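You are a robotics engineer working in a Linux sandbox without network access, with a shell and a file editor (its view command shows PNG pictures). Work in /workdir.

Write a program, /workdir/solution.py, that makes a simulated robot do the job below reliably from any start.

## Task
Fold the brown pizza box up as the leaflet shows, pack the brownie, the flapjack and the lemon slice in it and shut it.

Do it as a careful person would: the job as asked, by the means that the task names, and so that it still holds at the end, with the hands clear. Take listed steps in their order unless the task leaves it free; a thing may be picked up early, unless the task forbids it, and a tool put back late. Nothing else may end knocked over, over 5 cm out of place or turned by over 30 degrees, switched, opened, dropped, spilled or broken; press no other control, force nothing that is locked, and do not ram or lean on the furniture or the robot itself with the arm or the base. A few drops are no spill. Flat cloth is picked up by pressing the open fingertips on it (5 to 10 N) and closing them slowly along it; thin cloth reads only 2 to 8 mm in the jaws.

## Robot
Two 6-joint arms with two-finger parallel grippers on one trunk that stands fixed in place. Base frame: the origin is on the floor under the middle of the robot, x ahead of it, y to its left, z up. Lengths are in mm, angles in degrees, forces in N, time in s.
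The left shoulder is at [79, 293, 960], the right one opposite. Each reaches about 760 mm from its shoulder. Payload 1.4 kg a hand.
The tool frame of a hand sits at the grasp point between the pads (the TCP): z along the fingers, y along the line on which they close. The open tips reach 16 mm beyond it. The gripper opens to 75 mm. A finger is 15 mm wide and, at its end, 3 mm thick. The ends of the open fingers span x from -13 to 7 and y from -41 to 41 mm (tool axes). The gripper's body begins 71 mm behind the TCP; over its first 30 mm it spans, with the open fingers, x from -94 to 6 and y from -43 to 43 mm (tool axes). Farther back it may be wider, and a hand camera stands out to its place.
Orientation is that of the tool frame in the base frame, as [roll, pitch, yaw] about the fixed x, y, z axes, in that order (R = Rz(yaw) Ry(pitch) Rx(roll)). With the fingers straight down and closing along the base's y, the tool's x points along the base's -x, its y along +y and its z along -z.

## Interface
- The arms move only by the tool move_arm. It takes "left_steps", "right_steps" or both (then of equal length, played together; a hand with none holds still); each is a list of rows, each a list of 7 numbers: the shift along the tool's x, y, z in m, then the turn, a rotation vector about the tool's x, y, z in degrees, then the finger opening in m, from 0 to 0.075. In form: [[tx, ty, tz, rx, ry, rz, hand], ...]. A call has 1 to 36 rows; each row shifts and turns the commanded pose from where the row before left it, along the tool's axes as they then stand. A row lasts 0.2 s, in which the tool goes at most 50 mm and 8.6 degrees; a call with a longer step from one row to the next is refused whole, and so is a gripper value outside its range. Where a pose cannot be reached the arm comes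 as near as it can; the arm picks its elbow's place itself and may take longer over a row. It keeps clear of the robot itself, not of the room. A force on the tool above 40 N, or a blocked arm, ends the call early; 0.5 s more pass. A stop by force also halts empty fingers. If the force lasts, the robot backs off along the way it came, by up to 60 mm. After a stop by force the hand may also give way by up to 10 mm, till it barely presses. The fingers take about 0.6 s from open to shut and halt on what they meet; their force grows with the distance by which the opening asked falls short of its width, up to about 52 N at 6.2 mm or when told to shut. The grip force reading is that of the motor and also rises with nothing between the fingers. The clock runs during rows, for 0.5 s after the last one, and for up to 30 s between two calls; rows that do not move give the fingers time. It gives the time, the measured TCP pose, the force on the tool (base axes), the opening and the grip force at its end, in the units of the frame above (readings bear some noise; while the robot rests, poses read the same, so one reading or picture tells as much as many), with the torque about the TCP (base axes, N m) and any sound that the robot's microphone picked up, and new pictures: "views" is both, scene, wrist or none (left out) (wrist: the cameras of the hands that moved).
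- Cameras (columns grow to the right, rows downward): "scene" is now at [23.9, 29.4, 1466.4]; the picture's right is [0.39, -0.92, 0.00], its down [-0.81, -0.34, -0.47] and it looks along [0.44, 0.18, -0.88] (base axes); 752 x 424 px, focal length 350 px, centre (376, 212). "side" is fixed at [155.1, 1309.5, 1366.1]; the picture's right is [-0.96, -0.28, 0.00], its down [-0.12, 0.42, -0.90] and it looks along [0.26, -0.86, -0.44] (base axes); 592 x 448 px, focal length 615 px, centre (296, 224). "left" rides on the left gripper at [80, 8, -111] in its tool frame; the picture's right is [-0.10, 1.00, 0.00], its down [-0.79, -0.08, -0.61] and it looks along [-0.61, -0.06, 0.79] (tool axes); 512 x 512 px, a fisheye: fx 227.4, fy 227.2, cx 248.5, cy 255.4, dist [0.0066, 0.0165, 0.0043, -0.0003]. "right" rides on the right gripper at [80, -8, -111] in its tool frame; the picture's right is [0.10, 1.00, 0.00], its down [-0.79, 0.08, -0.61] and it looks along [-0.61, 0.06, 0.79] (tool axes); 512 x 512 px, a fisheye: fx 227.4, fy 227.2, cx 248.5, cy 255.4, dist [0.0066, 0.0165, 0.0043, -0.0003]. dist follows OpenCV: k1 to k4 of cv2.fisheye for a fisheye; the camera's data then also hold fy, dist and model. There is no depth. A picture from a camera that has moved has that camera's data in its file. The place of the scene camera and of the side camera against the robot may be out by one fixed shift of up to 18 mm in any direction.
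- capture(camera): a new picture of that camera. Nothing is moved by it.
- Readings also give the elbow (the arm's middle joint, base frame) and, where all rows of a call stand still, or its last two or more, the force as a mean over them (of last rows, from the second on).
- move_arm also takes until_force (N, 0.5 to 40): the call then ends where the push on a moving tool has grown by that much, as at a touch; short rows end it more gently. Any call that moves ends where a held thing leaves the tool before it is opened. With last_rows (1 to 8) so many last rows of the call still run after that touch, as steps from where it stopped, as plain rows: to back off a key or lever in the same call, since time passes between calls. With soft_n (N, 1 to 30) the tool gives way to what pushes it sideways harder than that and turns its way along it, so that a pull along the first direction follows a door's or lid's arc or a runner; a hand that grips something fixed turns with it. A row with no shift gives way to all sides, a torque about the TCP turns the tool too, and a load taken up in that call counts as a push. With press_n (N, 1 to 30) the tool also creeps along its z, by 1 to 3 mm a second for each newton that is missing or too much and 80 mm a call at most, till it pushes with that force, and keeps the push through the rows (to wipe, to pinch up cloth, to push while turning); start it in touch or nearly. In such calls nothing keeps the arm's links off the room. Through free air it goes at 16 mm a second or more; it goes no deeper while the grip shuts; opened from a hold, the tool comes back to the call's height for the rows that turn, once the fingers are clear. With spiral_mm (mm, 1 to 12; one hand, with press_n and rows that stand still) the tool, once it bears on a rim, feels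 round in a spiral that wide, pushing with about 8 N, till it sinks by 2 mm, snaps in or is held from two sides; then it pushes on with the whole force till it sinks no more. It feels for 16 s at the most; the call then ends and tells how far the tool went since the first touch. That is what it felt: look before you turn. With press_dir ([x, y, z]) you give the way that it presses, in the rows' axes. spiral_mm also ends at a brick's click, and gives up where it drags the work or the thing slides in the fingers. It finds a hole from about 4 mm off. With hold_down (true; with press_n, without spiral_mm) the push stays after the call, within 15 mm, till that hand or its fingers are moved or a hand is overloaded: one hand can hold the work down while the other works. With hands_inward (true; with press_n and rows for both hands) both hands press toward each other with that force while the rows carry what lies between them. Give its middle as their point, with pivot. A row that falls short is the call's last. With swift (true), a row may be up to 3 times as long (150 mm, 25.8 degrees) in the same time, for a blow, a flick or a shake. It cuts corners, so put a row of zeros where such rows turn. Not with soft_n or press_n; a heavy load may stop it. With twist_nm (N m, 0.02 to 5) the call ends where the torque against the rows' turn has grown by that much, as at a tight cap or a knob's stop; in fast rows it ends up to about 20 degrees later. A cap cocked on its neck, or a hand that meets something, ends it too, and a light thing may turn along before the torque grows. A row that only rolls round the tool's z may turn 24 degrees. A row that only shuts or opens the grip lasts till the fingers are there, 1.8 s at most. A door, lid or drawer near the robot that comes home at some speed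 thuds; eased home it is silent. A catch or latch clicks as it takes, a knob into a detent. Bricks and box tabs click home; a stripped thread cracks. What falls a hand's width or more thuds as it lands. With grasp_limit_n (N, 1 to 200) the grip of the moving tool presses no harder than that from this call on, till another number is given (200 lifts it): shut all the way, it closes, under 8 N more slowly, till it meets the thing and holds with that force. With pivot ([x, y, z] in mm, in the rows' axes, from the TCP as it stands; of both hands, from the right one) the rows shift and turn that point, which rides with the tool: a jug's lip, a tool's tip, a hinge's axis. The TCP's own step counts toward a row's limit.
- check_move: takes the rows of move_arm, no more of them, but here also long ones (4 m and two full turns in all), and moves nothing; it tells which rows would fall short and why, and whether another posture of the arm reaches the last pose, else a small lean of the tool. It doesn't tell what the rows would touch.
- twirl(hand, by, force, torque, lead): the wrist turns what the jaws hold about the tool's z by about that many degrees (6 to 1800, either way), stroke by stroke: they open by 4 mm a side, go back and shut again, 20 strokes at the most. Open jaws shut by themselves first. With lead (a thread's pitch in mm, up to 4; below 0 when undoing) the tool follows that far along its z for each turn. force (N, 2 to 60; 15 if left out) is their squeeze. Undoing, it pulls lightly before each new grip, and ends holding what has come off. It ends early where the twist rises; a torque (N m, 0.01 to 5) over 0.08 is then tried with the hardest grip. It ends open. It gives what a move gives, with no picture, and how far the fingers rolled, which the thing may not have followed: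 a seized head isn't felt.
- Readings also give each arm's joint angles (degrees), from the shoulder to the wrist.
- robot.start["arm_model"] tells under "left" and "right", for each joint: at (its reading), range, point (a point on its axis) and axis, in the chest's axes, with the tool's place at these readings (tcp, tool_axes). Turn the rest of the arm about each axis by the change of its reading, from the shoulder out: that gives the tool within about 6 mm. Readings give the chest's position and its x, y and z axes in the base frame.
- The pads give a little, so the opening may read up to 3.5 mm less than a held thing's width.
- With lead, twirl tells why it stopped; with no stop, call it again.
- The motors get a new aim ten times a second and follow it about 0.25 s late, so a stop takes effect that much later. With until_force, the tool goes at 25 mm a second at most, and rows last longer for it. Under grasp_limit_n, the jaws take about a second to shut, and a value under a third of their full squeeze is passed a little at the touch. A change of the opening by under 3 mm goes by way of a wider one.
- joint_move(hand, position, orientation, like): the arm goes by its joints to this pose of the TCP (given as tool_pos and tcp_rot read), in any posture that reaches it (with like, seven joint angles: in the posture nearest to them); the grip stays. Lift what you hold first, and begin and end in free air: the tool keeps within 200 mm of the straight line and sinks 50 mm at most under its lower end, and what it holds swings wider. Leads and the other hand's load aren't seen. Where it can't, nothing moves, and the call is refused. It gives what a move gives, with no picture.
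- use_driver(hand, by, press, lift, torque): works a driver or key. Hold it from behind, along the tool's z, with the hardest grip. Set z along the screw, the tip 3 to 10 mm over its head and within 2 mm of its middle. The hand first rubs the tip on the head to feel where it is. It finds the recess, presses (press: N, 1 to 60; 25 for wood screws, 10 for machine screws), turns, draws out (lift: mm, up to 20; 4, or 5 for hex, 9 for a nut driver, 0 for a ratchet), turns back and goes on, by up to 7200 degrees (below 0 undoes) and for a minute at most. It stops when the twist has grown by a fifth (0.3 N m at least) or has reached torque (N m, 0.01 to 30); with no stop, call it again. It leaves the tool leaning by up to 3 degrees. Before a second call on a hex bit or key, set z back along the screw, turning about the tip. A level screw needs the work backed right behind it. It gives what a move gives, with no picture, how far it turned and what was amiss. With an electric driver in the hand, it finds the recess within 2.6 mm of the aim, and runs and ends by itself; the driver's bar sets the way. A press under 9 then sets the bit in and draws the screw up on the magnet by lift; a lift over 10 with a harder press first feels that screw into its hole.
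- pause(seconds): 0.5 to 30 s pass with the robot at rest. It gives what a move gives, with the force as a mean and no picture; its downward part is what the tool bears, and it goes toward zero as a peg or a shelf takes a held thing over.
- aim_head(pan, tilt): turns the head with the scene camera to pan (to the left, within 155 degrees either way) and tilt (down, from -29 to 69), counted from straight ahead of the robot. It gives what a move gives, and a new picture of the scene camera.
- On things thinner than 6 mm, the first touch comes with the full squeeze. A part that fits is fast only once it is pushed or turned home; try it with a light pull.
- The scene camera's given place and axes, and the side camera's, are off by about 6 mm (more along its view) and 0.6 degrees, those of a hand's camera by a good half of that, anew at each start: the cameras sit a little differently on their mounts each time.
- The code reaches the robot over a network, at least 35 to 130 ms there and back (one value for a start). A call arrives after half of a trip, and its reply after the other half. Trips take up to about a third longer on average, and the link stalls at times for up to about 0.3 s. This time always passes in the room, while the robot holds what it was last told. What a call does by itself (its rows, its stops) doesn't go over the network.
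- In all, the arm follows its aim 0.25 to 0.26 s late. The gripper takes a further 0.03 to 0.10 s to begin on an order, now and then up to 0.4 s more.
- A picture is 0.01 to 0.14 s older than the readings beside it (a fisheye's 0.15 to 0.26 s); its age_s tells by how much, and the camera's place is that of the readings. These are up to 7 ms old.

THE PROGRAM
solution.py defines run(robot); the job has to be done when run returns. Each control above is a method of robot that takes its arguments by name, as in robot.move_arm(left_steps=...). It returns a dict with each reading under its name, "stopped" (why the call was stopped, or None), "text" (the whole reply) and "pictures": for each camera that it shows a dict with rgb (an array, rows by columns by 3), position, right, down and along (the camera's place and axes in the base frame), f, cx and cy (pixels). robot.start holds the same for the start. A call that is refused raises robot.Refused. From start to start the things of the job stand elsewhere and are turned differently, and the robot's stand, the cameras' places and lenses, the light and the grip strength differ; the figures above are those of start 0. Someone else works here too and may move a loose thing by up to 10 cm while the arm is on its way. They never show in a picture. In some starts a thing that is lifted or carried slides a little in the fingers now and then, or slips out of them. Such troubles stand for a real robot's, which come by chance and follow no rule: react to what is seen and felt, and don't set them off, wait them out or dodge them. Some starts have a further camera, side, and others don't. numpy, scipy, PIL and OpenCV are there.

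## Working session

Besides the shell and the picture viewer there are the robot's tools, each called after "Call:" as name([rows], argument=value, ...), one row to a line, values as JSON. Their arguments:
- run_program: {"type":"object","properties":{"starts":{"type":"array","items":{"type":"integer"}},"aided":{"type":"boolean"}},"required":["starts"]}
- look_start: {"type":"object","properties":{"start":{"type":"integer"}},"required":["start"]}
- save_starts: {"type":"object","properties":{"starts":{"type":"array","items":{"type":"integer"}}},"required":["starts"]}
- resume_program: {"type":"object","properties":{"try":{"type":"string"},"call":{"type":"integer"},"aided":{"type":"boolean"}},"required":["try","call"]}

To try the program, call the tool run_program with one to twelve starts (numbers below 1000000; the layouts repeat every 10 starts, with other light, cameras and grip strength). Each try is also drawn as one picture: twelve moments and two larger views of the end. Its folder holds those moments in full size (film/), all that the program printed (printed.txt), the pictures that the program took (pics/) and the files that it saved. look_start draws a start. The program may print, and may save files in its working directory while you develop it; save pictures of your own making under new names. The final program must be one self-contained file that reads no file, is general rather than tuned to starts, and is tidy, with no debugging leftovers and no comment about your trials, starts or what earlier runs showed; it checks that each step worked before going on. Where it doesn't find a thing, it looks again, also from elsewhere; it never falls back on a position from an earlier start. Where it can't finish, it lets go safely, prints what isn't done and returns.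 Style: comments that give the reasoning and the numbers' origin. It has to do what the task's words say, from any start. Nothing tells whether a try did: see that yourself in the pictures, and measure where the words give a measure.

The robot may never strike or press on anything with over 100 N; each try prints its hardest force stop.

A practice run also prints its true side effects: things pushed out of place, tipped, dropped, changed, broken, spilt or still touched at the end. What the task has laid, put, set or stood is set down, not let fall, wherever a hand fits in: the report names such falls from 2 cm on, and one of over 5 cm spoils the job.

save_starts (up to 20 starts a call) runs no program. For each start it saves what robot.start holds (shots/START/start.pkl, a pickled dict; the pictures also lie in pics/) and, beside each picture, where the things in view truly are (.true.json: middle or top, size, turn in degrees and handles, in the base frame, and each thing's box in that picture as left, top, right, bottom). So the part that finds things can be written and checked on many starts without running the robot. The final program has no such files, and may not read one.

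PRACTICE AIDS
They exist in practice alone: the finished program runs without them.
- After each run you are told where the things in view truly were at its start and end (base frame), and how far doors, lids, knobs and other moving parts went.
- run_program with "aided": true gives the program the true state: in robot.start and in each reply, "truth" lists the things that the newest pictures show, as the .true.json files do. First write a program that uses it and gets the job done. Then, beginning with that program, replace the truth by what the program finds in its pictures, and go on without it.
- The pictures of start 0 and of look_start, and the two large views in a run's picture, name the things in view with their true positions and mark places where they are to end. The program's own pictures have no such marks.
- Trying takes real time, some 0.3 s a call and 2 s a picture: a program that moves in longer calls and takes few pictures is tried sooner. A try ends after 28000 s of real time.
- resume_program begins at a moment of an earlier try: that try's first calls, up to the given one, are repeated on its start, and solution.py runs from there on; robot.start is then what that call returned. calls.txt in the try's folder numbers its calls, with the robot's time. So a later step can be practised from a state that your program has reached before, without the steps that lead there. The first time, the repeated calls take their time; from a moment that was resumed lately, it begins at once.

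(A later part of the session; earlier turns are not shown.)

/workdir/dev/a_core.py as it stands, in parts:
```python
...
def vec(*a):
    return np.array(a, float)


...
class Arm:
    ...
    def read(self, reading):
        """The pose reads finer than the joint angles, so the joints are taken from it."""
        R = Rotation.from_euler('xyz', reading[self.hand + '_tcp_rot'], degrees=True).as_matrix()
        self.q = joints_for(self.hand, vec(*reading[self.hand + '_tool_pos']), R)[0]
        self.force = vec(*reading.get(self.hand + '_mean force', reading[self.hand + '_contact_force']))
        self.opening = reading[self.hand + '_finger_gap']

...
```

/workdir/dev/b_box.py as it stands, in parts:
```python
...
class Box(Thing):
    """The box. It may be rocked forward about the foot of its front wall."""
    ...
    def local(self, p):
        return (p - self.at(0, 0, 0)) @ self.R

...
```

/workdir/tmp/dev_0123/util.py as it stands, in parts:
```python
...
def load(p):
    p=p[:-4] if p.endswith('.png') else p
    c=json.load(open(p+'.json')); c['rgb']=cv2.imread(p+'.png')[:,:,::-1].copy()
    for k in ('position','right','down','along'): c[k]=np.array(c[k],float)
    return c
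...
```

```bash
cd /workdir; cat dev/h_cake.py
```

```text
# ---------------------------------------------------------------- the cakes

GRASP = 8          # the fingers' ends above a cake's underside: the arm may be 4 mm off
LEAN = 10          # more, and the fingers' sloping backs would meet the far wall inside the box


def cake_axes(yaw):
    """Jaws across a cake whose length lies along `yaw`; the camera is at the end that `yaw` points from."""
    return frame(-UP, -heading(yaw)) @ turn((0, -LEAN, 0))


def patch(place, length=CAKE[0], width=CAKE[1]):
    """A rectangle on the table."""
    return place[:2] + np.array(whole([(length / 2, -width / 2), (length / 2, width / 2)])) @ turn(UP * place[2])[:2, :2].T


def apart(a, b):
    """The gap between two convex patches of the table, each given by its points; below 0 if they overlap."""
    return max((q @ edges[:, :2].T + edges[:, 2]).min(0).max() for edges, q in ((ConvexHull(a).equations, b), (ConvexHull(b).equations, a)))


def footprint(box):
    return np.concatenate(box.corners())[:, :2]


class Packer(Lidder):
    taken = None       # the pose in which the right hand took the cake that it holds

    def grasp_yaw(self, x, y, yaw):
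        """Of the two ways round to take a cake, the one that leaves more room, and that room: to the joints'
        limits, or from the hand's camera (110 mm behind the tip) to the robot's own stand."""
        def room(a):
            return min(x - 110 * cosd(a) - 205, *(self.arms['right'].solve(vec(x, y, TABLE + z), cake_axes(a))[1] for z in (5, 86)))
        best = max(yaw, yaw + 180, key=room)
        return best, room(best)

    def out_of_reach(self, name):
        return self.grasp_yaw(*self.cakes[name].place)[1] < 12

    def cake_in(self, view, cake, within, least=0.5):
        """The cake as a picture shows it, if it lies within so many mm of where it is thought to be."""
        seen, score = search(cake, view, vec(*within), np.arange(-90, 90, 10))
        LOG('   cake', cake.name, '%.2f' % score)   #D
        return refine(seen, [view], {'place': (10, 10, 10)}, (4, 2, 1.5)) if score > least else None

    def find_cake(self, name):
        """Looks for a cake on the whole table: with the scene camera, then with the right hand's."""
        low, high = vec(self.edge, self.end), vec(780, 330)
        anywhere = Cake(name, *(low + high) / 2, 0)
        self.park('right')
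        cake = self.cake_in(self.scene_view(), anywhere, (high - low) / 2)
        for x, y in ((400, -200), (550, -150), (420, 0)):
            if not cake:
                self.move(right=self.look_way('right', vec(x, y, TABLE + 200)), rest=2)
                cake = self.cake_in(self.hand_view('right'), anywhere, (high - low) / 2)
        if not cake:
            raise Failed('the %s is nowhere to be seen' % name)
        self.cakes[name] = cake
        versus(self, 'found', cake)   #D

    def hover(self, name, way_for):
        """Brings the right hand over a cake, and follows it if the hand's camera shows it elsewhere."""
        for _ in range(3):
            cake = self.cakes[name]
            self.move(right=way_for(cake.place), rest=2)
            seen = self.cake_in(self.hand_view('right'), cake, (130, 130))
            if not seen:
                raise Failed('the %s is not where it was' % name)
            self.cakes[name] = seen
            versus(self, 'hover', seen)   #D
            if seen.distance(cake.place) < 20:
                break
        return self.cakes[name].place

    def draw(self, name, goal):
        """Presses lightly on a cake that is too far off to be lifted, and draws it nearer."""
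        def over(place):
            p = vec(*place[:2], TABLE + 70)
            return Way(p, hand_axes('right', p, self.least_lean('right', [p], 90), 0, 90), 0, free=True)
        place = self.hover(name, over)
        points = np.linspace((*place[:2], TABLE + CAKE[2]), (*goal[:2], TABLE + CAKE[2]), 9)
        lean = self.least_lean('right', [points[0] + 40 * UP], 90)
        axes = [hand_axes('right', p, lean, 0, 90) for p in points]
        points = [p + lowest(R) * UP for p, R in zip(points, axes)]
        self.move(right=Way(points[0] + 10 * UP, axes[0], speed=20))
        self.settle('right', within=2)
        self.move(right=[Way(points[0], axes[0], speed=4), Way(points[0], axes[0], push=-3 * UP)])
        self.move(right=[Way(p, R, push=3 * (0.5 * unit(p - o) - UP), speed=15) for p, o, R in zip(points[1:], points, axes[1:])])
        where(self, 'right', 'drawn')   #D
        self.move(right=[Way(points[-1], axes[-1]), Way(points[-1] + 70 * UP, axes[-1])])

    def lift(self, name):
        def over(place, z=86, **more):
            return Way((*place[:2], TABLE + z), cake_axes(self.grasp_yaw(*place)[0]), 64, **more)
        arm, place = self.arms['right'], self.hover(name, lambda place: over(place, free=True))
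        self.move(right=[over(place, 60), over(place, 36)])
        self.settle('right', within=2)
        self.move(right=[over(place, GRASP + 6, speed=12), over(place, GRASP, speed=3)])
        self.settle('right', within=1.5)
        where(self, 'right', 'round')   #D
        self.play({'right': [(arm.told, 0.0)]}, rest=6, grasp_limit_n=12)
        fingers(self, 'right', 'cake')   #D
        self.taken = arm.aim
        if not 35 < arm.opening < 44:
            raise Failed('the fingers did not get the %s across its width' % name)
        self.move(right=[Way(arm.aim[0] + 12 * UP, arm.aim[1], speed=6), Way(arm.aim[0] + 80 * UP, arm.aim[1], speed=22)], rest=2, carrying=True)

    def bring_over(self, p, R):
        """Carries a cake at a height where it clears the box's walls (58 mm) by 2 cm."""
        self.move(right=Way((*p[:2], TABLE + 88), R, speed=30, free=True), rest=2, carrying=True)
        self.settle('right', within=2)

    def set_down(self, p, R):
        self.move(right=[Way(p + 7 * UP, R, speed=12), Way(p, R, speed=3), Way(p, R, push=-1.2 * UP)], carrying=True)
        fingers(self, 'right', 'laid')   #D
        self.let_go()

    def let_go(self):
        arm = self.arms['right']
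        self.play({'right': [(arm.told, max(50.0, arm.opening + 5))]}, rest=3, grasp_limit_n=200)
        self.taken = None
        self.move(right=Way(arm.aim[0] + 30 * UP, arm.aim[1], speed=12))

    def withdraw(self):
        """A cake that is still in the fingers goes back to where it was taken from."""
        arm = self.arms['right']
        if self.taken and 35 < arm.opening < 44:
            p, R = arm.pose()
            self.move(right=Way((*p[:2], TABLE + 88), R, speed=15))
            self.bring_over(*self.taken)
            self.set_down(*self.taken)
        elif self.taken:
            self.let_go()
        super().withdraw()

    def free_spot(self, name, keep_out, drawn):
        """A place for a cake where the fingers get round it, as near the table's corner as can be, so
        that there is room for the next. One that is drawn keeps its turn and needs a free way."""
        cake = self.cakes[name]
        others = [c.place for n, c in self.cakes.items() if n != name]
        spots = [vec(x, y, yaw) for x in np.arange(self.edge + 35, 560, 10) for y in np.arange(-290, -140, 10)
                 for yaw in ([cake.place[2]] if drawn else (90, 0))]
        for spot in sorted(spots, key=lambda s: cake.distance(s) if drawn else s[0] + 0.5 * abs(s[1] + 230) - s[2] / 3):
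            ground = patch(spot)
            way = np.r_[ground, patch(cake.place)]
            if ((ground.min(0) > (self.edge + 10, self.end + 6)).all() and apart(ground, keep_out) > (0 if drawn else 15)
                    and all(apart(patch(spot, 104, 68), patch(other, 104, 68)) > 0 for other in others)
                    and not (drawn and any(apart(way, patch(other)) < 4 for other in others))
                    and self.grasp_yaw(*spot)[1] > (22 if drawn else 15)):
                return spot

    def clear_cakes(self):
        """Moves any cake aside that lies where the box will be slid and folded."""
        places = np.linspace(self.sides_place(), np.add(EARS_PLACE, (0, -15, 0)), 4)
        keep_out = np.concatenate([footprint(Box(*place)) for place in places])
        self.park(*HANDS)
        for name in CAKES:
            self.find_cake(name)
        for _ in range(8):
            names = sorted((n for n, c in self.cakes.items() if apart(patch(c.place), keep_out) < 6), key=lambda n: self.cakes[n].place[0])
            plans = [(n, self.out_of_reach(n), self.free_spot(n, keep_out, self.out_of_reach(n))) for n in names]
            plans = [plan for plan in plans if plan[2] is not None]
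            LOG('clear', names, plans)   #D
            if not plans:
                return
            name, far, spot = plans[0]
            try:
                if far:
                    self.draw(name, spot)
                else:
                    self.lift(name)
                    p, R = vec(*spot[:2], TABLE + GRASP), cake_axes(self.grasp_yaw(*spot)[0])
                    self.bring_over(p, R)
                    self.set_down(p, R)
            except Failed as why:
                print('moving the %s aside: %s' % (name, why))
                LOG('!!', why)   #D
            self.withdraw()
            self.find_cake(name)

    def in_box(self, name):
        """A cake's place in the box's frame, or None if it lies outside."""
        x, y, _ = self.box.local(vec(*self.cakes[name].place[:2], TABLE))
        return (x, y) if max(abs(x), abs(y)) < 80 else None

    def lay(self, name, y):
        """Puts the held cake across the box. A last look tells whether it has slid along the fingers, or the box has moved."""
        for _ in range(3):
            box = self.box
            self.bring_over(box.at(-22, y, 0), cake_axes(box.place[2]))
            view, (p, R) = self.hand_view('right'), self.arms['right'].pose()
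            self.box = self.seen_in(view)
            if self.box.distance(box.place) < 15:
                break
        along = np.arange(10, 100)
        own = sample(view.coloured(name), view.pixels(p - GRASP * UP + along[:, None] * unit(R[:, 0] * (1, 1, 0))))
        slid = along[np.cumsum(2 * own - 1).argmax()] - CAKE[0] / 2
        LOG('   slid', slid)   #D
        if abs(slid) > 24:
            raise Failed('the %s is not held by its middle' % name)
        # Beyond x = -10 the fingers' sloping backs would meet the far wall.
        p, R = self.box.at(min(-20 + slid, -10), y, FACE + GRASP), cake_axes(self.box.place[2])
        self.move(right=Way(p + 62 * UP, R, speed=10), carrying=True)
        self.set_down(p, R)
        self.cakes[name] = self.cakes[name].moved((*(p - slid * self.box.R[:, 0])[:2], self.box.place[2]))

    def shove(self, name, slot):
        """The open fingers need room beside a cake, so the last way to the front or the back wall is a push."""
        (x, y), s, R = self.in_box(name), np.sign(slot), cake_axes(self.box.place[2])

        def way(y, z, **more):
            return Way(self.box.at(min(x, -12), y, FACE + z), R, **more)
        if self.arms['right'].aim[0][2] > TABLE + 60:
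            self.move(right=way(y - 34 * s, 80, gap=0, free=True))
        self.move(right=[way(y - 34 * s, 38, gap=0), way(y - 34 * s, 9, speed=12), way(slot - 24 * s, 9, speed=5),
                         way(slot - 42 * s, 9), way(slot - 42 * s, 38)])

    def look_for(self, name):
        """Looks into the box for a cake, then round the table."""
        inside = Cake(name, *self.box.place)
        inside.floor = TABLE + CARD
        view = self.look(hand='right')
        seen = self.cake_in(view, inside.moved(self.box.place), (66, 66), 0.25)
        if seen:
            self.cakes[name] = seen
            versus(self, 'inside', seen)   #D
        if not (seen and self.in_box(name)):
            self.find_cake(name)

    def pack(self):
        self.take_wall()
        self.carry(420, 15, 22)
        self.leave_wall()
        self.park(*HANDS)
        self.look(hand='right')
        for name in CAKES:
            self.find_cake(name)
        mark(self, 'M')   #D
        for slot in (58, -58, 0):
            name = min((n for n in CAKES if not self.in_box(n)),
                       key=lambda n: (self.out_of_reach(n), np.hypot(*(self.cakes[n].place[:2] - (430, -200)))))

            def done():
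                return self.in_box(name) and self.in_box(name)[1] * slot >= 50 * abs(slot)

            def step():
                if not self.in_box(name):
                    if self.out_of_reach(name):
                        return self.draw(name, self.free_spot(name, footprint(self.box), True))
                    middle = np.mean([(self.in_box(n) or (0, 0))[1] for n in CAKES if n != name])
                    self.lift(name)
                    self.lay(name, 36 * np.sign(slot) or middle)
                if slot:
                    self.shove(name, slot)
                self.move(right=Way(self.arms['right'].aim[0] + 50 * UP, self.arms['right'].aim[1]))
            self.insist('packing the ' + name, done, step, lambda: self.look_for(name), 6)
        mark(self, 'M1')   #D
```

```bash
cd /workdir; ./lg 071_start23 190 | tail -75
```

```text
 cake flapjack 0.76
V 359 inside flapjack [398.3 64.1 18.6] err [0.5 2.2 0.8]
 cake lemon slice 0.85
V 361 hover lemon slice [455.6 -296.6 12.2] err [0. -2.3 -0.5]
 368 round r at [-101.3 -301.3 5.8] miss [-5. -0.3 -0.8] F [3.2 -2.9 -2.6] gap 63.8
 369 cake grip 13.6 gap 39.9 tips [-107.9 -318.6 5.3] [-101.1 -279.3 5.4] F [4.1 -2. -0.9]
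 confirm [-0.6 4.3 -0.] [-0.6 4.3 -0.] [291, 291, 244]
 slid -17
 377 laid grip 13.9 gap 39.9 tips [-42.5 -52.2 7.] [-42.3 -12.3 7.3] F [0. -0.8 4.8]
 fit 389 500
V 383 look [432. 17.5 21.9] err [0.6 -0.9 1.1] front 90/90 top 80/82 inner 100/98 back 42/34 flap 80/67 side+ 90/89 fe+ 90/90 be+ 90/86 wing+ 98/ side- 90/89 fe- 90/90 be- 90/92 wing- 119/
 cake lemon slice 0.81
V 384 inside lemon slice [426. -39.4 21.3] err [3.9 -2.7 -0.5]
 cake brownie 0.82
V 386 hover brownie [295.5 -264. -14.4] err [0.3 1.5 -0.2]
 392 drawn r at [-186.3 -233.3 17.9] miss [8.1 -1.6 -1.6] F [-4.1 2.1 5.6] gap 0
 fit 378 485
V 395 look [433.8 16.4 21.7] err [2.4 -2. 0.9] front 90/90 top 80/82 inner 100/98 back 41/34 lid 2/ flap 80/67 side+ 90/89 fe+ 90/90 be+ 90/86 wing+ 98/ side- 90/89 fe- 90/90 be- 90/92 wing-
 cake brownie 0.17
 cake brownie 0.86
V 398 found brownie [355.5 -271. -20.] err [1.2 -0.3 -0.7]
 cake brownie 0.78
V 400 hover brownie [355. -271.2 -18.8] err [0.7 -0.5 0.4]
 408 round r at [-177. -240. 6.7] miss [2.3 -1.8 0.1] F [-0.7 -0.6 -2.3] gap 64.1
 409 cake grip 13.2 gap 39.8 tips [-185.8 -255.6 7.1] [-160.1 -225.2 7.8] F [0. 0.6 -0.9]
 confirm [-5.7 11. 0.1] [-3.1 3.8 0.4] [281, 340, 188]
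 slid -1
 416 laid grip 14.3 gap 39.8 tips [-29.7 -16. 11.] [-29.6 23.8 10.7] F [0.6 -0.6 6.8]
 fit 387 500
V 421 look [432.2 18.3 22.] err [0.8 -0.1 1.2] front 90/90 top 80/82 inner 100/98 back 42/34 lid 2/ flap 80/67 side+ 90/89 fe+ 90/90 be+ 90/86 wing+ 98/ side- 90/89 fe- 90/90 be- 90/92 wing-
 cake brownie 0.41
V 422 inside brownie [394.3 19.3 25.6] err [-2.1 9.4 4.8]
== MARK M1 call 422 t 904.3
== MARK K9 call 422 t 904.3
 confirm [0.2 -2.7 -0.2] [0.2 -2.7 -0.2] [321, 321, 293]
 433 wall grip 51.6 gap 8.8 tips [-17.3 -95.7 22.] [-17.3 -86.9 22.] F [-2.9 -1.1 3.9]
 fit 438 571
 fit 438 571
V 436 lid [418.2 91. 5.6] err [-3.2 0.8 0.9] front 90/90 top 80/82 inner 100/98 back 35/ lid 8/ flap 80/67 side+ 90/89 fe+ 90/90 be+ 90/86 wing+ 98/ side- 90/89 fe- 90/90 be- 90/92 wing- 119
 438 up l at [-8.1 59.8 176.] miss [-8.1 -1.6 -5.3] F [0.2 1.4 1.8] gap 0
 440 half l at [-8.5 20.4 105.8] miss [-8.5 -0.3 -4.5] F [-0.4 0.9 3.] gap 0
== MARK N call 440 t 933.4
 448 astride grip 0.7 gap 51.8 tips [-6.3 -92.6 103.2] [-5.6 -42.7 117.] F [-4.5 -2.5 1.2]
 449 fence l at [-4.5 103.6 24.8] miss [-4.5 -1.4 -0.2] F [-3.6 2. 1.4] gap 0
== MARK O call 449 t 945.8
 63 86 push [0. 0. -1.2] miss [-5.2 -6.7 -9.] L [-1.3 -0.6 -0.5]
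 63 93 push [-0. 0.3 -0.] miss [-5.7 -4.4 -3.] L [-0.9 -0.9 -0.6]
 63 99 push [0.7 0.9 -0.4] miss [-1.1 -1.7 -1.8] L [-1. -1.6 -0.4]
 63 105 push [0.7 1.1 -0.2] miss [0.5 -1.6 -0.] L [-0.9 -1.7 -0.3]
 63 112 push [0.8 1.4 -0.4] miss [1.8 0.2 1.7] L [-0.8 -1.8 -0.4]
 63 118 push [0.7 1.4 -0.6] miss [1.6 -0.3 1.8] L [-0.6 -2. -0.3]
 63 118 push [0.7 1.7 -0.9] miss [1.5 -0.2 1.9] L [-0.6 -1.9 -0.2]
 67 118 push [0.7 1.9 -1.2] miss [0.9 -3.5 -6.5] L [-0.5 -2.1 -0.1]
 71 116 push [-0. 1.5 0.1] miss [1. 0.3 -2.6] L [0.1 -1.7 -0.2]
 75 113 push [-0.7 0.6 1.1] miss [0.9 1.2 -1.5] L [0.3 -0.9 -0.5]
 78 110 push [-1.3 -0.3 1.9] miss [0.1 2.8 1.2] L [1.1 1.7 0.2]
 80 108 push [-1.6 -1.1 2.3] miss [-0.1 3. 1.8] L [-0.2 4.3 -0.2]
 461 in grip 1.1 gap 44.5 tips [-0.2 -79.2 51.1] [0. -50.7 85.3] F [0. 0. 3.]
== MARK P call 461 t 962.2
 462 free grip 0.7 gap 56.2 tips [0.6 -99.6 67.3] [-0.3 -45.9 84.1] F [-4.7 -2.5 5.2]
 463 home grip 1 gap 55.9 tips [-0.4 -97. 61.7] [-1.8 -44.1 79.7] F [-4.9 -5.3 22.5]
 fit 315 380
 fit 315 380
V 469 lid [420.6 90.9 5.2] err [-0.8 0.6 0.4] front 90/ top 80/82 inner 100/ back 88/87 lid 80/81 flap 90/92 side+ 90/89 fe+ 90/ be+ 90/89 wing+ 98/89 side- 90/89 fe- 90/90 be- 90/89 wing- 1
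Traceback (most recent call last):
 File "solution.py", line 1888, in run
 j.stage = k; stage(); j.stage = k + 1; mark(j, K%d % (k + 1))
 ~~~~~^^
 File "solution.py", line 1533, in shut
 self.insist(shutting the lid, lambda self.slope() > 172, step, lambda self.look_at_lid(back), 1)
 ~~~~~~~~~~~^^^^^^^^^^^^^^^^^^^^^^^^^^^^^^^^^^^^^^^^^^^^^^^^^^^^^^^^^^^^^^^^^^^^^^^^^^^^^^^^^^^^^^^^^^^
 File "solution.py", line 969, in insist
 raise Failed(what +  did not work)
<run_path>.Failed shutting the lid did not work
```

```bash
cd /workdir; ./lg 071_start20 190 | tail -45; cat mk; ls runs | tail -12
```

```text
V 482 found lemon slice [513.4 -191.5 61.2] err [-0.7 -0.3 -1.8]
 cake lemon slice 0.88
V 484 hover lemon slice [515.4 -194.8 62.9] err [1.3 -3.6 -0.1]
 490 round r at [14.4 -228.9 7.] miss [0.1 0.7 0.5] F [-6.8 -0. 0.8] gap 64
 491 cake grip 13.1 gap 40.2 tips [27.7 -243.2 6.7] [0.8 -213.4 7.] F [-6.4 0.7 1.5]
 confirm [-4.7 -3.3 0.9] [-6.2 -3.8 -0.] [276, 317, 155]
 slid -3
 498 laid grip 12.6 gap 39.5 tips [-31.1 -18.8 10.5] [-31.1 20.7 10.3] F [-0.6 -0.8 6.5]
 fit 428 517
 fit 428 517
V 503 look [423. 15.5 20.6] err [2.3 -2.9 0.6] front 94/90 top 80/81 inner 99/98 back 42/36 lid 4/ flap 75/67 side+ 90/89 fe+ 90/90 be+ 90/85 wing+ 86/ side- 90/89 fe- 90/90 be- 90/87 wing- 
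 cake lemon slice 0.82
V 504 inside lemon slice [381.2 4.2 20.5] err [-6.2 1.2 0.5]
== MARK M1 call 504 t 1117.2
== MARK K9 call 504 t 1117.2
 confirm [-0.6 -1.4 -0.6] [-0.6 -1.4 -0.6] [293, 293, 290]
 513 wall grip 52 gap 8.9 tips [-4.5 -96.8 27.7] [-4.5 -87.9 27.7] F [-5.6 -0.1 0.8]
 fit 468 565
 fit 468 565
V 516 lid [414. 88.4 4.7] err [0.1 -3.2 -0.3] front 94/90 top 80/81 inner 99/99 back 30/ lid 15/ flap 75/67 side+ 90/89 fe+ 90/90 be+ 90/85 wing+ 86/ side- 90/89 fe- 90/90 be- 90/87 wing- 90
 518 up l at [-10. 52.1 163.3] miss [-10. 1.3 3.8] F [-1.3 5.1 7.8] gap 0
 520 half l at [-6.2 19.9 109.2] miss [-6.2 -0.9 -1.] F [0.2 1.6 3.4] gap 0
== MARK N call 520 t 1145.4
 528 astride grip 0 gap 54.9 tips [-5.5 -94.8 107.7] [-5.4 -41.2 119.8] F [-5.4 -2.8 1.4]
 529 fence l at [-1. 103.5 27.] miss [-1. -1.5 2.] F [-3.4 1.4 1.8] gap 0
== MARK O call 529 t 1158.8
 63 82 push [0. 0. -1.2] miss [-5.5 -4.7 -5.6] L [0.4 -0.4 0.5]
 63 90 push [0.3 0.3 -0.8] miss [-3.8 -5.2 -5.2] L [1.2 -0.8 1.8]
 63 97 push [0.5 0.7 -0.5] miss [0.8 -2.7 -1.] L [1.3 -1. 1.9]
 63 104 push [0.4 1. -0.4] miss [1.8 -1.4 0.3] L [1.2 -1.2 2.]
 63 111 push [0.3 1.2 -0.5] miss [1.2 -1.4 1.7] L [1.2 -1.5 2.1]
 63 118 push [0.5 1.8 -1.1] miss [1.6 -2. 0.8] L [1.2 -1.7 2.3]
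 63 118 push [0.6 2.3 -1.5] miss [1.5 -1.8 0.8] L [1.2 -1.8 2.3]
 67 118 push [0.7 2.8 -1.8] miss [0.5 -2.6 -4.] L [1.3 -1.9 2.3]
 71 116 push [0.2 2.7 -1.1] miss [-0.2 0.8 -0.3] L [1.4 -2.2 2.1]
 75 113 push [0.1 2.3 -0.8] miss [-0.2 1.6 0.7] L [1.5 -2.2 2.]
 78 110 push [-0. 1.9 -0.6] miss [-0.5 2.3 0.3] L [1.6 -2. 2.]
 80 108 push [-0.3 1. -0.1] miss [-1. 3.2 3.5] L [1.5 -1.2 1.8]
 541 in grip 0 gap 41.8 tips [-0.9 -78.3 53.9] [-1.1 -51.2 85.7] F [0.2 -2.1 4.5]
== MARK P call 541 t 1175.4
 542 free grip 0.6 gap 55.5 tips [-5.3 -106. 59.2] [-5.5 -52.3 73.3] F [-3.1 -1.2 1.]
 543 home grip 0.8 gap 55.5 tips [-9.4 -108.5 36.] [-9.6 -54.8 49.7] F [1.4 -1.4 11.9]
 fit 361 362
V 549 lid [415.6 89.3 3.8] err [-1.3 1.8 -0.2] front 94/ top 80/81 inner 99/ back 92/90 lid 87/92 flap 90/88 side+ 90/90 fe+ 90/ be+ 90/90 wing+ 86/91 side- 90/90 fe- 90/90 be- 90/90 wing- 9
== MARK K10 call 549 t 1203.1
#!/usr/bin/env python3
# mk [-r RUN MARK] files... : joins dev files into solution.py
import sys,pickle,base64,py_compile,glob
a=sys.argv[1:]; res=None
if a[0]=='-r':
    f=glob.glob(f'/workdir/runs/{a[1]}*/mark_{a[2]}.pkl')[0]; b=open(f,'rb').read(); res=base64.b64encode(b).decode(); print('resume',f.split('/')[3],'call',pickle.loads(b)[0]); a=a[3:]
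s=''.join(open('/workdir/dev/'+f).read() for f in ['a_core.py','b_box.py','c_see.py','d_job0.py']+a[:-1]+['z_dev.py']+a[-1:])
s+='\nRESUME = %r\n'%res
open('/workdir/solution.py','w').write(s); py_compile.compile('/workdir/solution.py',doraise=True)
070_start13
070_start18
071_start20
071_start21
071_start22
071_start23
071_start24
071_start25
071_start26
071_start27
071_start28
071_start29
```

```bash
cd /workdir; ls runs/071_start23 runs/071_start23/film | head -120 | tr '\n' ' '; cat vw; ls runs/071_start23/pics | tail -8
```

```text
runs/071_start23: calls.txt film film.png log.txt mark_A.pkl mark_G.pkl mark_H.pkl mark_J.pkl mark_K1.pkl mark_K2.pkl mark_K3.pkl mark_K4.pkl mark_K5.pkl mark_K6.pkl mark_K7.pkl mark_K8.pkl mark_K9.pkl mark_M.pkl mark_M1.pkl mark_N.pkl mark_O.pkl mark_P.pkl mark_S1.pkl mark_back_ear.pkl mark_flap.pkl mark_front_ear.pkl mark_side+.pkl mark_side-.pkl mark_wing+.pkl mark_wing-.pkl pics printed.txt solution.py view_004.pkl view_006.pkl view_008.pkl view_010.pkl view_013.pkl view_015.pkl view_017.pkl view_019.pkl view_022.pkl view_024.pkl view_026.pkl view_028.pkl view_034.pkl view_037.pkl view_039.pkl view_041.pkl view_043.pkl view_045.pkl view_047.pkl view_049.pkl view_051.pkl view_054.pkl view_056.pkl view_058.pkl view_060.pkl view_062.pkl view_064.pkl view_066.pkl view_068.pkl view_071.pkl view_095.pkl view_099.pkl view_118.pkl view_121.pkl view_127.pkl view_130.pkl view_136.pkl view_139.pkl view_163.pkl view_166.pkl view_189.pkl view_192.pkl view_215.pkl view_218.pkl view_248.pkl view_252.pkl view_269.pkl view_272.pkl view_284.pkl view_287.pkl view_298.pkl view_301.pkl view_314.pkl view_320.pkl view_323.pkl view_325.pkl view_327.pkl view_329.pkl view_344.pkl view_352.pkl view_358.pkl view_361.pkl view_375.pkl view_383.pkl view_386.pkl view_395.pkl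 view_398.pkl view_400.pkl view_414.pkl view_421.pkl view_424.pkl view_436.pkl view_447.pkl view_469.pkl  runs/071_start23/film: 00_0s.png 01_34s.png 02_63s.png 03_106s.png 04_156s.png 05_266s.png 06_387s.png 07_599s.png 08_705s.png 09_754s.png 470_right.json
470_right.png
483_left.json
483_left.png
494_right.json
494_right.png
517_left.json
517_left.pngcat: vw: No such file or directory
```

```bash
cd /workdir; cat dev/vw; cat dev/vv.py; cd dev; python3 vv.py 071_start23 447 469; ls ../runs/071_start23/film
```

```text
#!/usr/bin/env python3
# vw RUN [-c x0,y0,x1,y1] [-k scale] [-n cols] names|all|cam : sheet of a run's pictures
import sys,glob,os,cv2,numpy as np
a=sys.argv[1:]; run=sorted(glob.glob('/workdir/runs/*'))[-1] if a[0]=='.' else sorted(glob.glob(f'/workdir/runs/{a[0]}*'))[-1]; a=a[1:]
crop=None;k=1;n=3
while a and a[0][0]=='-':
    if a[0]=='-c': crop=list(map(int,a[1].split(',')))
    if a[0]=='-k': k=float(a[1])
    if a[0]=='-n': n=int(a[1])
    a=a[2:]
fs=[]
for x in a: fs+=sorted(glob.glob(f'{run}/film/*.png')) if x=='film' else sorted(glob.glob(f'{run}/pics/{int(x):03d}_*.png')) if x.isdigit() else [f for f in sorted(glob.glob(f'{run}/pics/*{x}*.png')) if '/000_' not in f]
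ims=[]
for f in fs:
    im=cv2.imread(f)
    if 'left' in f or 'right' in f: im=im[::-1,::-1]
    if crop: im=im[crop[1]:crop[3],crop[0]:crop[2]]
    im=cv2.resize(np.ascontiguousarray(im),None,fx=k,fy=k,interpolation=cv2.INTER_CUBIC if k>1 else cv2.INTER_AREA)
    im=(255*(im/max(np.percentile(im,99),1)).clip(0,1)**.8).astype(np.uint8)
    cv2.putText(im,os.path.basename(f)[:-4],(3,14),0,.5,(0,255,255),1); ims.append(im)
H=max(i.shape[0] for i in ims);W=max(i.shape[1] for i in ims)
ims=[np.pad(i,((0,H-i.shape[0]),(0,W-i.shape[1]),(0,0))) for i in ims]; n=min(n,len(ims))
while len(ims)%n: ims.append(ims[0]*0)
cv2.imwrite('/workdir/tmp/a.png',np.vstack([np.hstack(ims[i:i+n]) for i in range(0,len(ims),n)])); print(run,[os.path.basename(f)[:-4] for f in fs])
# vv.py RUN n n n ... : draws kept views with the model of that moment
exec(''.join(open('/workdir/dev/'+f).read() for f in ['a_core.py','b_box.py','c_see.py','d_job0.py','z_dev.py']))
import glob,sys
from util import save,grid
LOG=print
def kept(run,n):
    d=sorted(glob.glob(f'/workdir/runs/{run}*'))[-1]
    cam,p,R,pic,box,cakes,truth,g=pickle.load(open(f'{d}/view_{int(n):03d}.pkl','rb'))
    pic['rgb']=cv2.imdecode(pic['rgb'],1); v=View(pic); v.p,v.R=p,R
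    return v,obj(box),obj(cakes),truth,g
def draw(view,things,k=1,crop=None):
    im=(255*(view.rgb/np.percentile(view.rgb,99)).clip(0,1)**.8).astype(np.uint8)
    im=cv2.resize(im,None,fx=k,fy=k,interpolation=cv2.INTER_CUBIC)
    for t in things:
        L=Outline(t,view); f,h,s=L.steps(1.5)
        for uv,hh,ss in zip(L.uv,h,s): cv2.circle(im,tuple(((uv+.5)*k-.5).round().astype(int).tolist()),0 if k<2 else 1,(0,255,0) if hh>.1 else (255,0,0) if ss else (0,0,255),-1)
    if 'dist' in view.lens: im=im[::-1,::-1]
    else: im=im[:,120:632]; im=np.pad(im,((0,88),(0,0),(0,0))) if k==1 else im
    return np.ascontiguousarray(im if crop is None else im[crop[1]*k:crop[3]*k,crop[0]*k:crop[2]*k])
if __name__=='__main__' and sys.argv[0]=='vv.py':
    ims=[]
    for n in sys.argv[2:]:
        v,b,c,t,g=kept(sys.argv[1],n); im=draw(v,[b]); cv2.putText(im,n,(3,14),0,.5,(255,255,0),1); ims.append(im)
    save('a',grid(ims,min(3,len(ims))))
00_0s.png
01_34s.png
02_63s.png
03_106s.png
04_156s.png
05_266s.png
06_387s.png
07_599s.png
08_705s.png
09_754s.png
10_870s.png
11_989s.png
```

View /workdir/tmp/a.png

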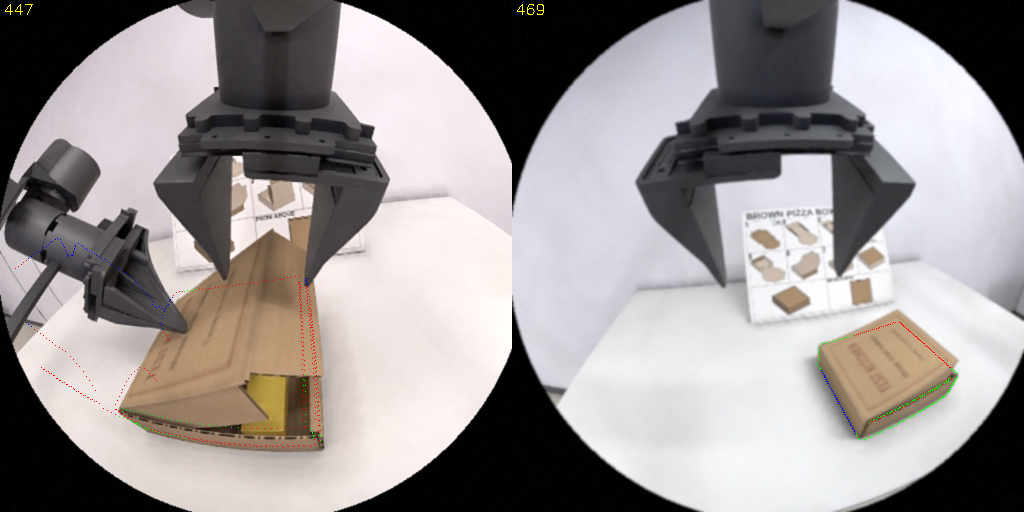

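View /workdir/runs/071_start23/film.png

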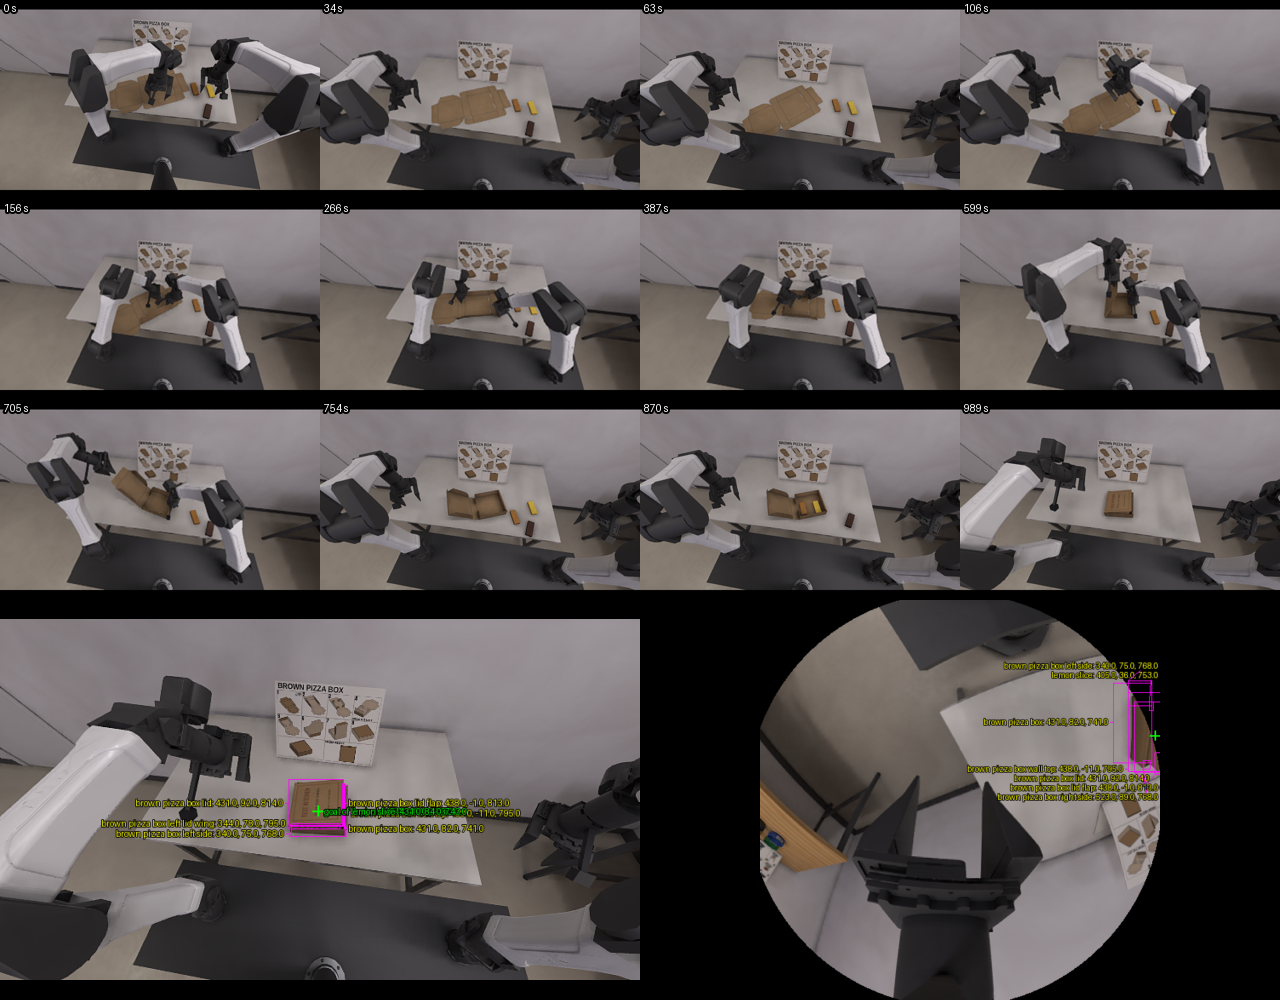

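```bash
cd /workdir/dev; cat v4.py; cat tr.py; python3 - <<'E'
import pickle,numpy as np
exec(''.join(open(f).read() for f in ['a_core.py','b_box.py']))
for run,n in (('071_start23',421),('071_start20',503),('070_start10',None),('069_start5',None)):
    import glob
    fs=sorted(glob.glob(f'/workdir/runs/{run}/mark_M1.pkl'))
    if not fs: continue
    t=pickle.load(open(fs[0],'rb'))[2]
    b=Box(*t['box']['centre'][:2],t['box']['yaw'])
    print(run,{c:(np.round(b.local(vec(*t[c]['centre']))).tolist(),round(t[c]['yaw']-t['box']['yaw'])) for c in ('brownie','flapjack','lemon slice')})
E
../lg 071_start21 230 | sed -n '/MARK K4/,$p' | head -40
```

```text
# offline: fit_box with unsure creases on kept views, from wrong presets
exec(open('vv.py').read().split("if __name__")[0])
import time
LOG=lambda *a:None
def test(run,n,unsure,preset):
    v,b,c,t,g=kept(run,n); j=object.__new__(Eyes); j.box=b.moved(**preset); t0=time.time()
    r=j.fit_box([v],unsure)
    names={'front':('front','top','inner'),'back':('back','lid')}.get(unsure[0],unsure)
    print(run,n,preset,'->',r and ({k:round(r.angles[k]) for k in names},(r.place-true_place(g,t['box'])).round()),'true',{k:round(t[k]['now']) for k in names if k in t},'%.1fs'%(time.time()-t0))
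if __name__=='__main__':
  for a in sys.argv[1:]:
    run,n,u,*p=a.split(':'); test(run,int(n),u.split(','),{x.split('=')[0]:float(x.split('=')[1]) for x in p})
# tr.py RUN from to names... : true angles at the kept views
import sys,glob,pickle
d=sorted(glob.glob(f'/workdir/runs/{sys.argv[1]}*'))[-1]
for f in sorted(glob.glob(d+'/view_*.pkl')):
    n=int(f[-7:-4])
    if int(sys.argv[2])<=n<=int(sys.argv[3]):
        v=pickle.load(open(f,'rb')); t=v[6]; b=t.get('box')
        print(n,v[0],b and (b['centre'],b['yaw'],b['tilt']),{k:round(t[k]['now']) for k in sys.argv[4:] if k in t})
071_start23 {'brownie': ([-36.0, 4.0, 12.0], -180), 'flapjack': ([-16.0, 56.0, 12.0], -183), 'lemon slice': ([-28.0, -48.0, 12.0], -180)}
071_start20 {'brownie': ([-25.0, 55.0, 12.0], 9), 'flapjack': ([-25.0, -59.0, 12.0], -178), 'lemon slice': ([-37.0, -3.0, 12.0], 0)}
070_start10 {'brownie': ([-32.0, 50.0, 12.0], 8), 'flapjack': ([-21.0, -53.0, 12.0], -177), 'lemon slice': ([-26.0, -2.0, 12.0], 1)}
069_start5 {'brownie': ([-14.0, 52.0, 12.0], -3), 'flapjack': ([-39.0, -58.0, 12.0], -180), 'lemon slice': ([-31.0, -2.0, 12.0], -180)}
== MARK K4 call 132 t 284.8
 confirm [-0.4 -0.4 0.2] [-0.4 -0.4 0.2] [208, 208, 204]
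 136 slid l at [4.7 123.5 1.5] miss [-3.3 -4.5 0.] F [-4.2 1.3 8.6] gap 0
 136 slid r at [-41. -174.5 -0.7] miss [-1. -4.5 -4.3] F [4.4 1.1 2.7] gap 0
 fit 80 338
 fit 221 315
V 140 look [430.4 105.7 10.1] err [2.5 1.3 0.4] side+ 85/85 fe+ -9/-8 be+ -8/-8 side- 80/68 fe- -10/-7 be- -4/-6
 confirm [-1.7 0. 0.1] [-1.7 0. 0.1] [229, 229, 223]
 145 slid l at [4.2 126.5 1.3] miss [-3.8 -1.5 -0.1] F [-4.3 -0.2 8.8] gap 0
 145 slid r at [-35.9 -162.9 0.8] miss [4.1 7.1 -0.7] F [2.6 1.4 6.] gap 0
 fit 277 307
 fit 277 307
V 149 look [417.6 113. 4.] err [2.6 0.5 0.2] side+ 85/85 fe+ -9/-8 be+ -8/-8 side- 68/68 fe- -7/-7 be- -4/-6
 confirm [0.7 -2.9 -0.9] [0.7 -2.9 -0.9] [252, 252, 224]
 158 be+ l at [59.6 75. 24.7] miss [9.4 -3.3 2.3] F [-6.9 2.3 0.4] gap 30.1
 161 nudge l at [97. 85.4 31.5] miss [1.8 -1.7 -7.] F [9.8 -0.1 -2.5] gap 0
 165 be- l at [-66.5 62.5 32.] miss [-7.3 -0.8 -3.1] F [5.5 -0.1 -1.2] gap 30.2
 168 nudge l at [-97.2 87.4 37.8] miss [4.1 0.3 -0.7] F [-5.2 -0. 0.8] gap 0
 fit 208 283
V 174 look [417.5 114.8 4.2] err [2.5 2.3 0.5] side+ 86/86 fe+ -9/-8 be+ 86/86 side- 67/85 fe- -3/-7 be- 94/94
 confirm [-0.2 -5.2 -0.9] [-0.2 -5.2 -0.9] [165, 165, 129]
 179 nudge l at [-96.2 85.5 39.8] miss [5.1 -1.6 1.2] F [-6.4 0.1 1.9] gap 0
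 fit 202 281
V 185 look [417.1 115.1 4.1] err [1.2 2.6 1.4] side+ 87/86 fe+ -9/-8 be+ 86/86 side- 67/85 fe- -3/-7 be- 88/94
 confirm [0.6 -5.1 -1.] [0.6 -5.1 -1.] [164, 164, 127]
 190 nudge l at [-95.8 84.8 38.9] miss [5.7 -2.3 0.4] F [-5.9 -0. 1.1] gap 0
 fit 205 287
V 196 look [417.3 115.1 4.1] err [1.3 2.7 1.4] side+ 87/86 fe+ -9/-8 be+ 86/86 side- 67/85 fe- -3/-7 be- 88/94
 confirm [2.1 -5. -1.] [2.1 -5. -1.] [163, 163, 129]
 201 nudge l at [-95. 85.8 39.5] miss [6.6 -1.3 1.] F [-6.3 0.3 1.6] gap 0
 fit 203 281
V 207 look [418.2 115.1 4.1] err [2.2 2.7 1.3] side+ 87/86 fe+ -9/-8 be+ 86/86 side- 66/85 fe- -3/-7 be- 88/94
Traceback (most recent call last):
 File "solution.py", line 1888, in run
 j.stage = k; stage(); j.stage = k + 1; mark(j, K%d % (k + 1))
 ~~~~~^^
 File "solution.py", line 1196, in fold_ears
 self.insist(folding the ears in, lambda not amiss(), step, lambda self.look(end + +, end + -))
 ~~~~~~~~~~~^^^^^^^^^^^^^^^^^^^^^^^^^^^^^^^^^^^^^^^^^^^^^^^^^^^^^^^^^^^^^^^^^^^^^^^^^^^^^^^^^^^^^^^^^^^
 File "solution.py", line 969, in insist
```

```bash
cd /workdir; for d in runs/069_* runs/070_* runs/071_*; do if grep -q squeezed $d/log.txt; then echo "== $d"; sed "s/  */ /g; s/\[ /[/g; s/ \]/]/g; s/'//g; s/\.0\b//g" $d/log.txt | awk '/MARK K5/{p=1} p' | grep -E 'squeezed|click|on top| (12|19|25) grip|MARK K6| low ' | cut -c1-130 | head -14; fi; done
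```

```text
== runs/069_start5
 259 low grip 13.9 gap 21.2 tips [-17. -93.8 16.2] [-17. -72.7 17.1] F [-4. -4.7 13.7]
 260 squeezed grip 47.9 gap 15.4 tips [-15.1 -92.3 19.4] [-15.1 -76.9 20.3] F [3.2 2.2 3.5]
== MARK K6 call 270 t 612.1
 # 449 [heard: click, click]
== runs/070_start10
 251 low grip 19.3 gap 22.4 tips [-17.2 -94.4 12.9] [-17.2 -72. 13.9] F [-3.9 -5.5 11.9]
 252 squeezed grip 52.2 gap 8.3 tips [-14.2 -89.6 15.4] [-14.3 -81.3 15.8] F [3.6 2.9 2.7]
 # 256 [heard: click, click]
 256 on top grip 40 gap 0 tips [-17. -85.5 55.4] [-17. -85.5 55.4] F [-1. -1.3 5.5]
 258 12 grip 40.5 gap 0 tips [-18. -84.5 54.5] [-18. -84.5 54.5] F [3.8 3. 11.2]
== MARK K6 call 263 t 606.6
== runs/070_start13
 209 low grip 9 gap 21.1 tips [-13. -89.7 16.3] [-12.8 -68.6 17.3] F [-5.5 -5.1 13.3]
 210 squeezed grip 51.8 gap 2.4 tips [-4.7 -65.9 36.] [-4.7 -63.6 36.3] F [0.2 2.7 6.3]
 216 on top grip 49.1 gap 7.6 tips [7.1 -51.9 56.1] [-0.3 -51.1 54.3] F [0.5 3.2 5.2]
 218 12 grip 43.5 gap 6.3 tips [10.5 -43. 39.7] [4.4 -42.3 38.4] F [-4.4 -5.2 7.3]
 220 19 grip 41.8 gap 6.2 tips [8.5 -42.2 38.] [2.5 -41.5 36.8] F [-4.2 -4.7 14.2]
 222 25 grip 41.8 gap 6.2 tips [7.9 -42.2 38.1] [1.9 -41.4 36.9] F [-2. -1.9 14.8]
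== runs/070_start18
 294 low grip 14.4 gap 22.4 tips [-12. -93.8 13.8] [-12.1 -71.4 14.8] F [-4.9 -5.8 12.5]
 295 squeezed grip 40.3 gap 16.2 tips [-10.2 -91.1 15.7] [-10.3 -74.9 16.7] F [3. 1.6 2.4]
 301 on top grip 51.9 gap 13.9 tips [2.2 -71.3 61.7] [-11.3 -70.5 58.4] F [1.6 4.3 7.8]
 303 12 grip 51.9 gap 12 tips [5. -64.4 51.2] [-6.7 -63.5 48.6] F [-3.7 -4.3 8.1]
 305 19 grip 52 gap 11.9 tips [4.6 -64.1 50.2] [-7. -63.2 47.6] F [-2.3 -3.6 15.3]
 307 25 grip 51.9 gap 11.9 tips [4.2 -64.3 49.6] [-7.4 -63.4 47.1] F [-2.2 -3. 19.9]
== runs/071_start20
 237 low grip 18.2 gap 34.6 tips [-21.8 -99.4 1.4] [-21.7 -64.8 1.4] F [-4.7 -6.4 8.]
 238 squeezed grip 42.8 gap 8.5 tips [-18.8 -88. 3.5] [-18.8 -79.5 3.7] F [5.6 6.1 1.1]
 244 on top grip 40.3 gap 0 tips [-22.5 -84.3 55.3] [-22.5 -84.3 55.3] F [2. 2.2 9.]
 245 12 grip 39.6 gap 0 tips [-23.6 -82.9 54.9] [-23.6 -82.9 54.9] F [3.9 3.1 11.]
 246 19 grip 40.2 gap 0 tips [-25.3 -83.3 53.3] [-25.3 -83.3 53.3] F [1.9 1.3 16.3]
 247 25 grip 40 gap 0 tips [-25.8 -84.2 51.6] [-25.8 -84.2 51.6] F [1.6 1.4 20.6]
 267 on top grip 40.2 gap 0.1 tips [-12.5 -96.8 55.3] [-12.6 -96.8 55.3] F [-4. -2.3 7.]
 268 12 grip 39.9 gap 0.1 tips [-13.9 -95.8 54.5] [-14. -95.8 54.5] F [0.2 0.4 10.4]
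 269 19 grip 40.6 gap 0.1 tips [-15.5 -95.6 53.3] [-15.6 -95.6 53.3] F [0.1 -0.2 16.]
 270 25 grip 39.8 gap 0.1 tips [-16. -95.7 52.2] [-16.1 -95.7 52.2] F [0.7 0.4 20.3]
 291 on top grip 39.7 gap 0.2 tips [-17.1 -99.5 55.3] [-17.3 -99.5 55.3] F [-0.7 1.1 9.5]
 292 12 grip 40.2 gap 0.2 tips [-18.6 -98. 54.7] [-18.8 -98. 54.7] F [3.2 3.3 11.6]
 293 19 grip 39.8 gap 0.2 tips [-20.3 -97.9 53.] [-20.5 -97.9 53.] F [1.8 1.2 17.1]
 294 25 grip 39.6 gap 0.2 tips [-22.2 -98.8 50.9] [-22.4 -98.8 50.9] F [1.6 0.9 21.1]
== runs/071_start23
 211 low grip 0.4 gap 31.8 tips [-18.4 -100.1 2.2] [-18.5 -68.3 1.5] F [-4.7 -5.2 8.4]
 212 squeezed grip 39.5 gap 0.2 tips [-14.3 -83.9 3.6] [-14.3 -83.7 3.6] F [5.7 6.1 0.2]
 236 low grip 13.4 gap 33.1 tips [-13.2 -96.1 1.9] [-13.4 -63. 1.7] F [-5.3 -6.4 7.7]
 237 squeezed grip 36.3 gap 8.4 tips [-12.4 -86.2 3.1] [-12.4 -77.8 3.2] F [5.9 5.8 0.5]
 # 243 [heard: click, click]
 243 on top grip 39.8 gap 0.2 tips [-20.3 -84.6 54.9] [-20.5 -84.6 54.9] F [-1.9 -3.7 5.9]
 244 12 grip 40.6 gap 0.2 tips [-21.4 -84.2 53.8] [-21.6 -84.2 53.7] F [3.9 2. 12.3]
== MARK K6 call 249 t 573.9
== runs/071_start24
 231 low grip 14.6 gap 33 tips [-16.1 -100.3 1.4] [-16. -67.3 1.7] F [-5. -5.7 7.1]
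 232 squeezed grip 56.1 gap 8.4 tips [-14.9 -93.1 3.9] [-14.9 -84.7 4.] F [6.1 5.8 -0.4]
 # 238 [heard: click, click]
 238 on top grip 43.4 gap 0 tips [-16.1 -87.9 54.9] [-16.1 -87.9 54.9] F [1.7 0.8 6.3]
 239 12 grip 43.2 gap 0 tips [-16.8 -87.6 53.3] [-16.8 -87.6 53.3] F [3.1 2.5 14.2]
== MARK K6 call 244 t 582.2
== runs/071_start25
 259 low grip 0 gap 31.4 tips [-15.7 -101.5 1.8] [-15.7 -70.1 1.5] F [-3.7 -5.9 8.6]
 260 squeezed grip 40.8 gap 8.6 tips [-13.6 -92. 3.6] [-13.6 -83.4 3.7] F [4.3 4.9 0.5]
 266 on top grip 44.5 gap 0 tips [-18.9 -92. 49.] [-18.9 -92. 49.] F [-3. -2.6 6.9]
 267 12 grip 44.5 gap 0 tips [-22.1 -95.6 44.2] [-22.1 -95.6 44.2] F [4. 2.6 10.3]
 268 19 grip 44.1 gap 0 tips [-22.9 -95.8 42.4] [-22.9 -95.8 42.4] F [1.5 0.7 15.7]
 269 25 grip 44.7 gap 0 tips [-24.8 -96.7 39.9] [-24.8 -96.7 39.9] F [2.1 0.8 21.1]
 # 285 [heard: click, click]
 291 on top grip 44.1 gap 0.1 tips [-16.3 -95.5 53.9] [-16.4 -95.5 53.9] F [-1.4 0.8 11.]
 292 12 grip 44.5 gap 0.1 tips [-17.4 -94.8 53.2] [-17.5 -94.8 53.2] F [3.2 3.2 12.6]
== MARK K6 call 297 t 700.4
== runs/071_start28
 295 low grip 3 gap 32.2 tips [-12.4 -96.7 1.6] [-12.3 -64.5 1.5] F [-5.2 -6.9 9.2]
 296 squeezed grip 40.3 gap 8.6 tips [-12.3 -88.9 2.9] [-12.4 -80.3 3.] F [5.4 5.3 -0.8]
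 302 on top grip 39.8 gap 0 tips [-14.2 -86.5 55.3] [-14.2 -86.5 55.3] F [0.3 1.4 9.4]
 303 12 grip 39.8 gap 0 tips [-14.3 -87.1 55.3] [-14.3 -87.1 55.3] F [2.3 2.4 9.9]
 304 19 grip 39.8 gap 0 tips [-15.3 -86.5 54.4] [-15.3 -86.5 54.4] F [-1.6 -2.1 14.9]
 305 25 grip 40 gap 0 tips [-15.8 -87.2 53.5] [-15.8 -87.2 53.5] F [0.2 -0.2 21.2]
 326 on top grip 39.8 gap 0.1 tips [-11.2 -92.2 55.7] [-11.3 -92.2 55.7] F [-4.1 -2. 7.9]
 327 12 grip 40 gap 0.1 tips [-12.2 -91.9 54.8] [-12.3 -91.9 54.7] F [0.1 1.7 14.3]
 328 19 grip 40.5 gap 0.1 tips [-12.9 -92.4 53.8] [-13. -92.4 53.8] F [-1. 0.6 21.3]
 329 25 grip 40.2 gap 0.1 tips [-14.4 -93.8 51.9] [-14.5 -93.8 51.9] F [-2.3 -0.7 26.6]
 351 on top grip 40.1 gap 0 tips [-14.7 -89.3 55.9] [-14.7 -89.3 55.9] F [2.1 2.8 10.4]
 352 12 grip 39.6 gap 0 tips [-15.7 -89.1 55.4] [-15.7 -89.1 55.4] F [2.2 1.2 13.2]
 353 19 grip 39.9 gap 0 tips [-16.3 -88.9 54.5] [-16.3 -88.9 54.5] F [-0.4 -1.8 18.]
 354 25 grip 40 gap 0 tips [-16.8 -89.3 53.5] [-16.8 -89.3 53.5] F [-1.7 -3.2 24.1]
```

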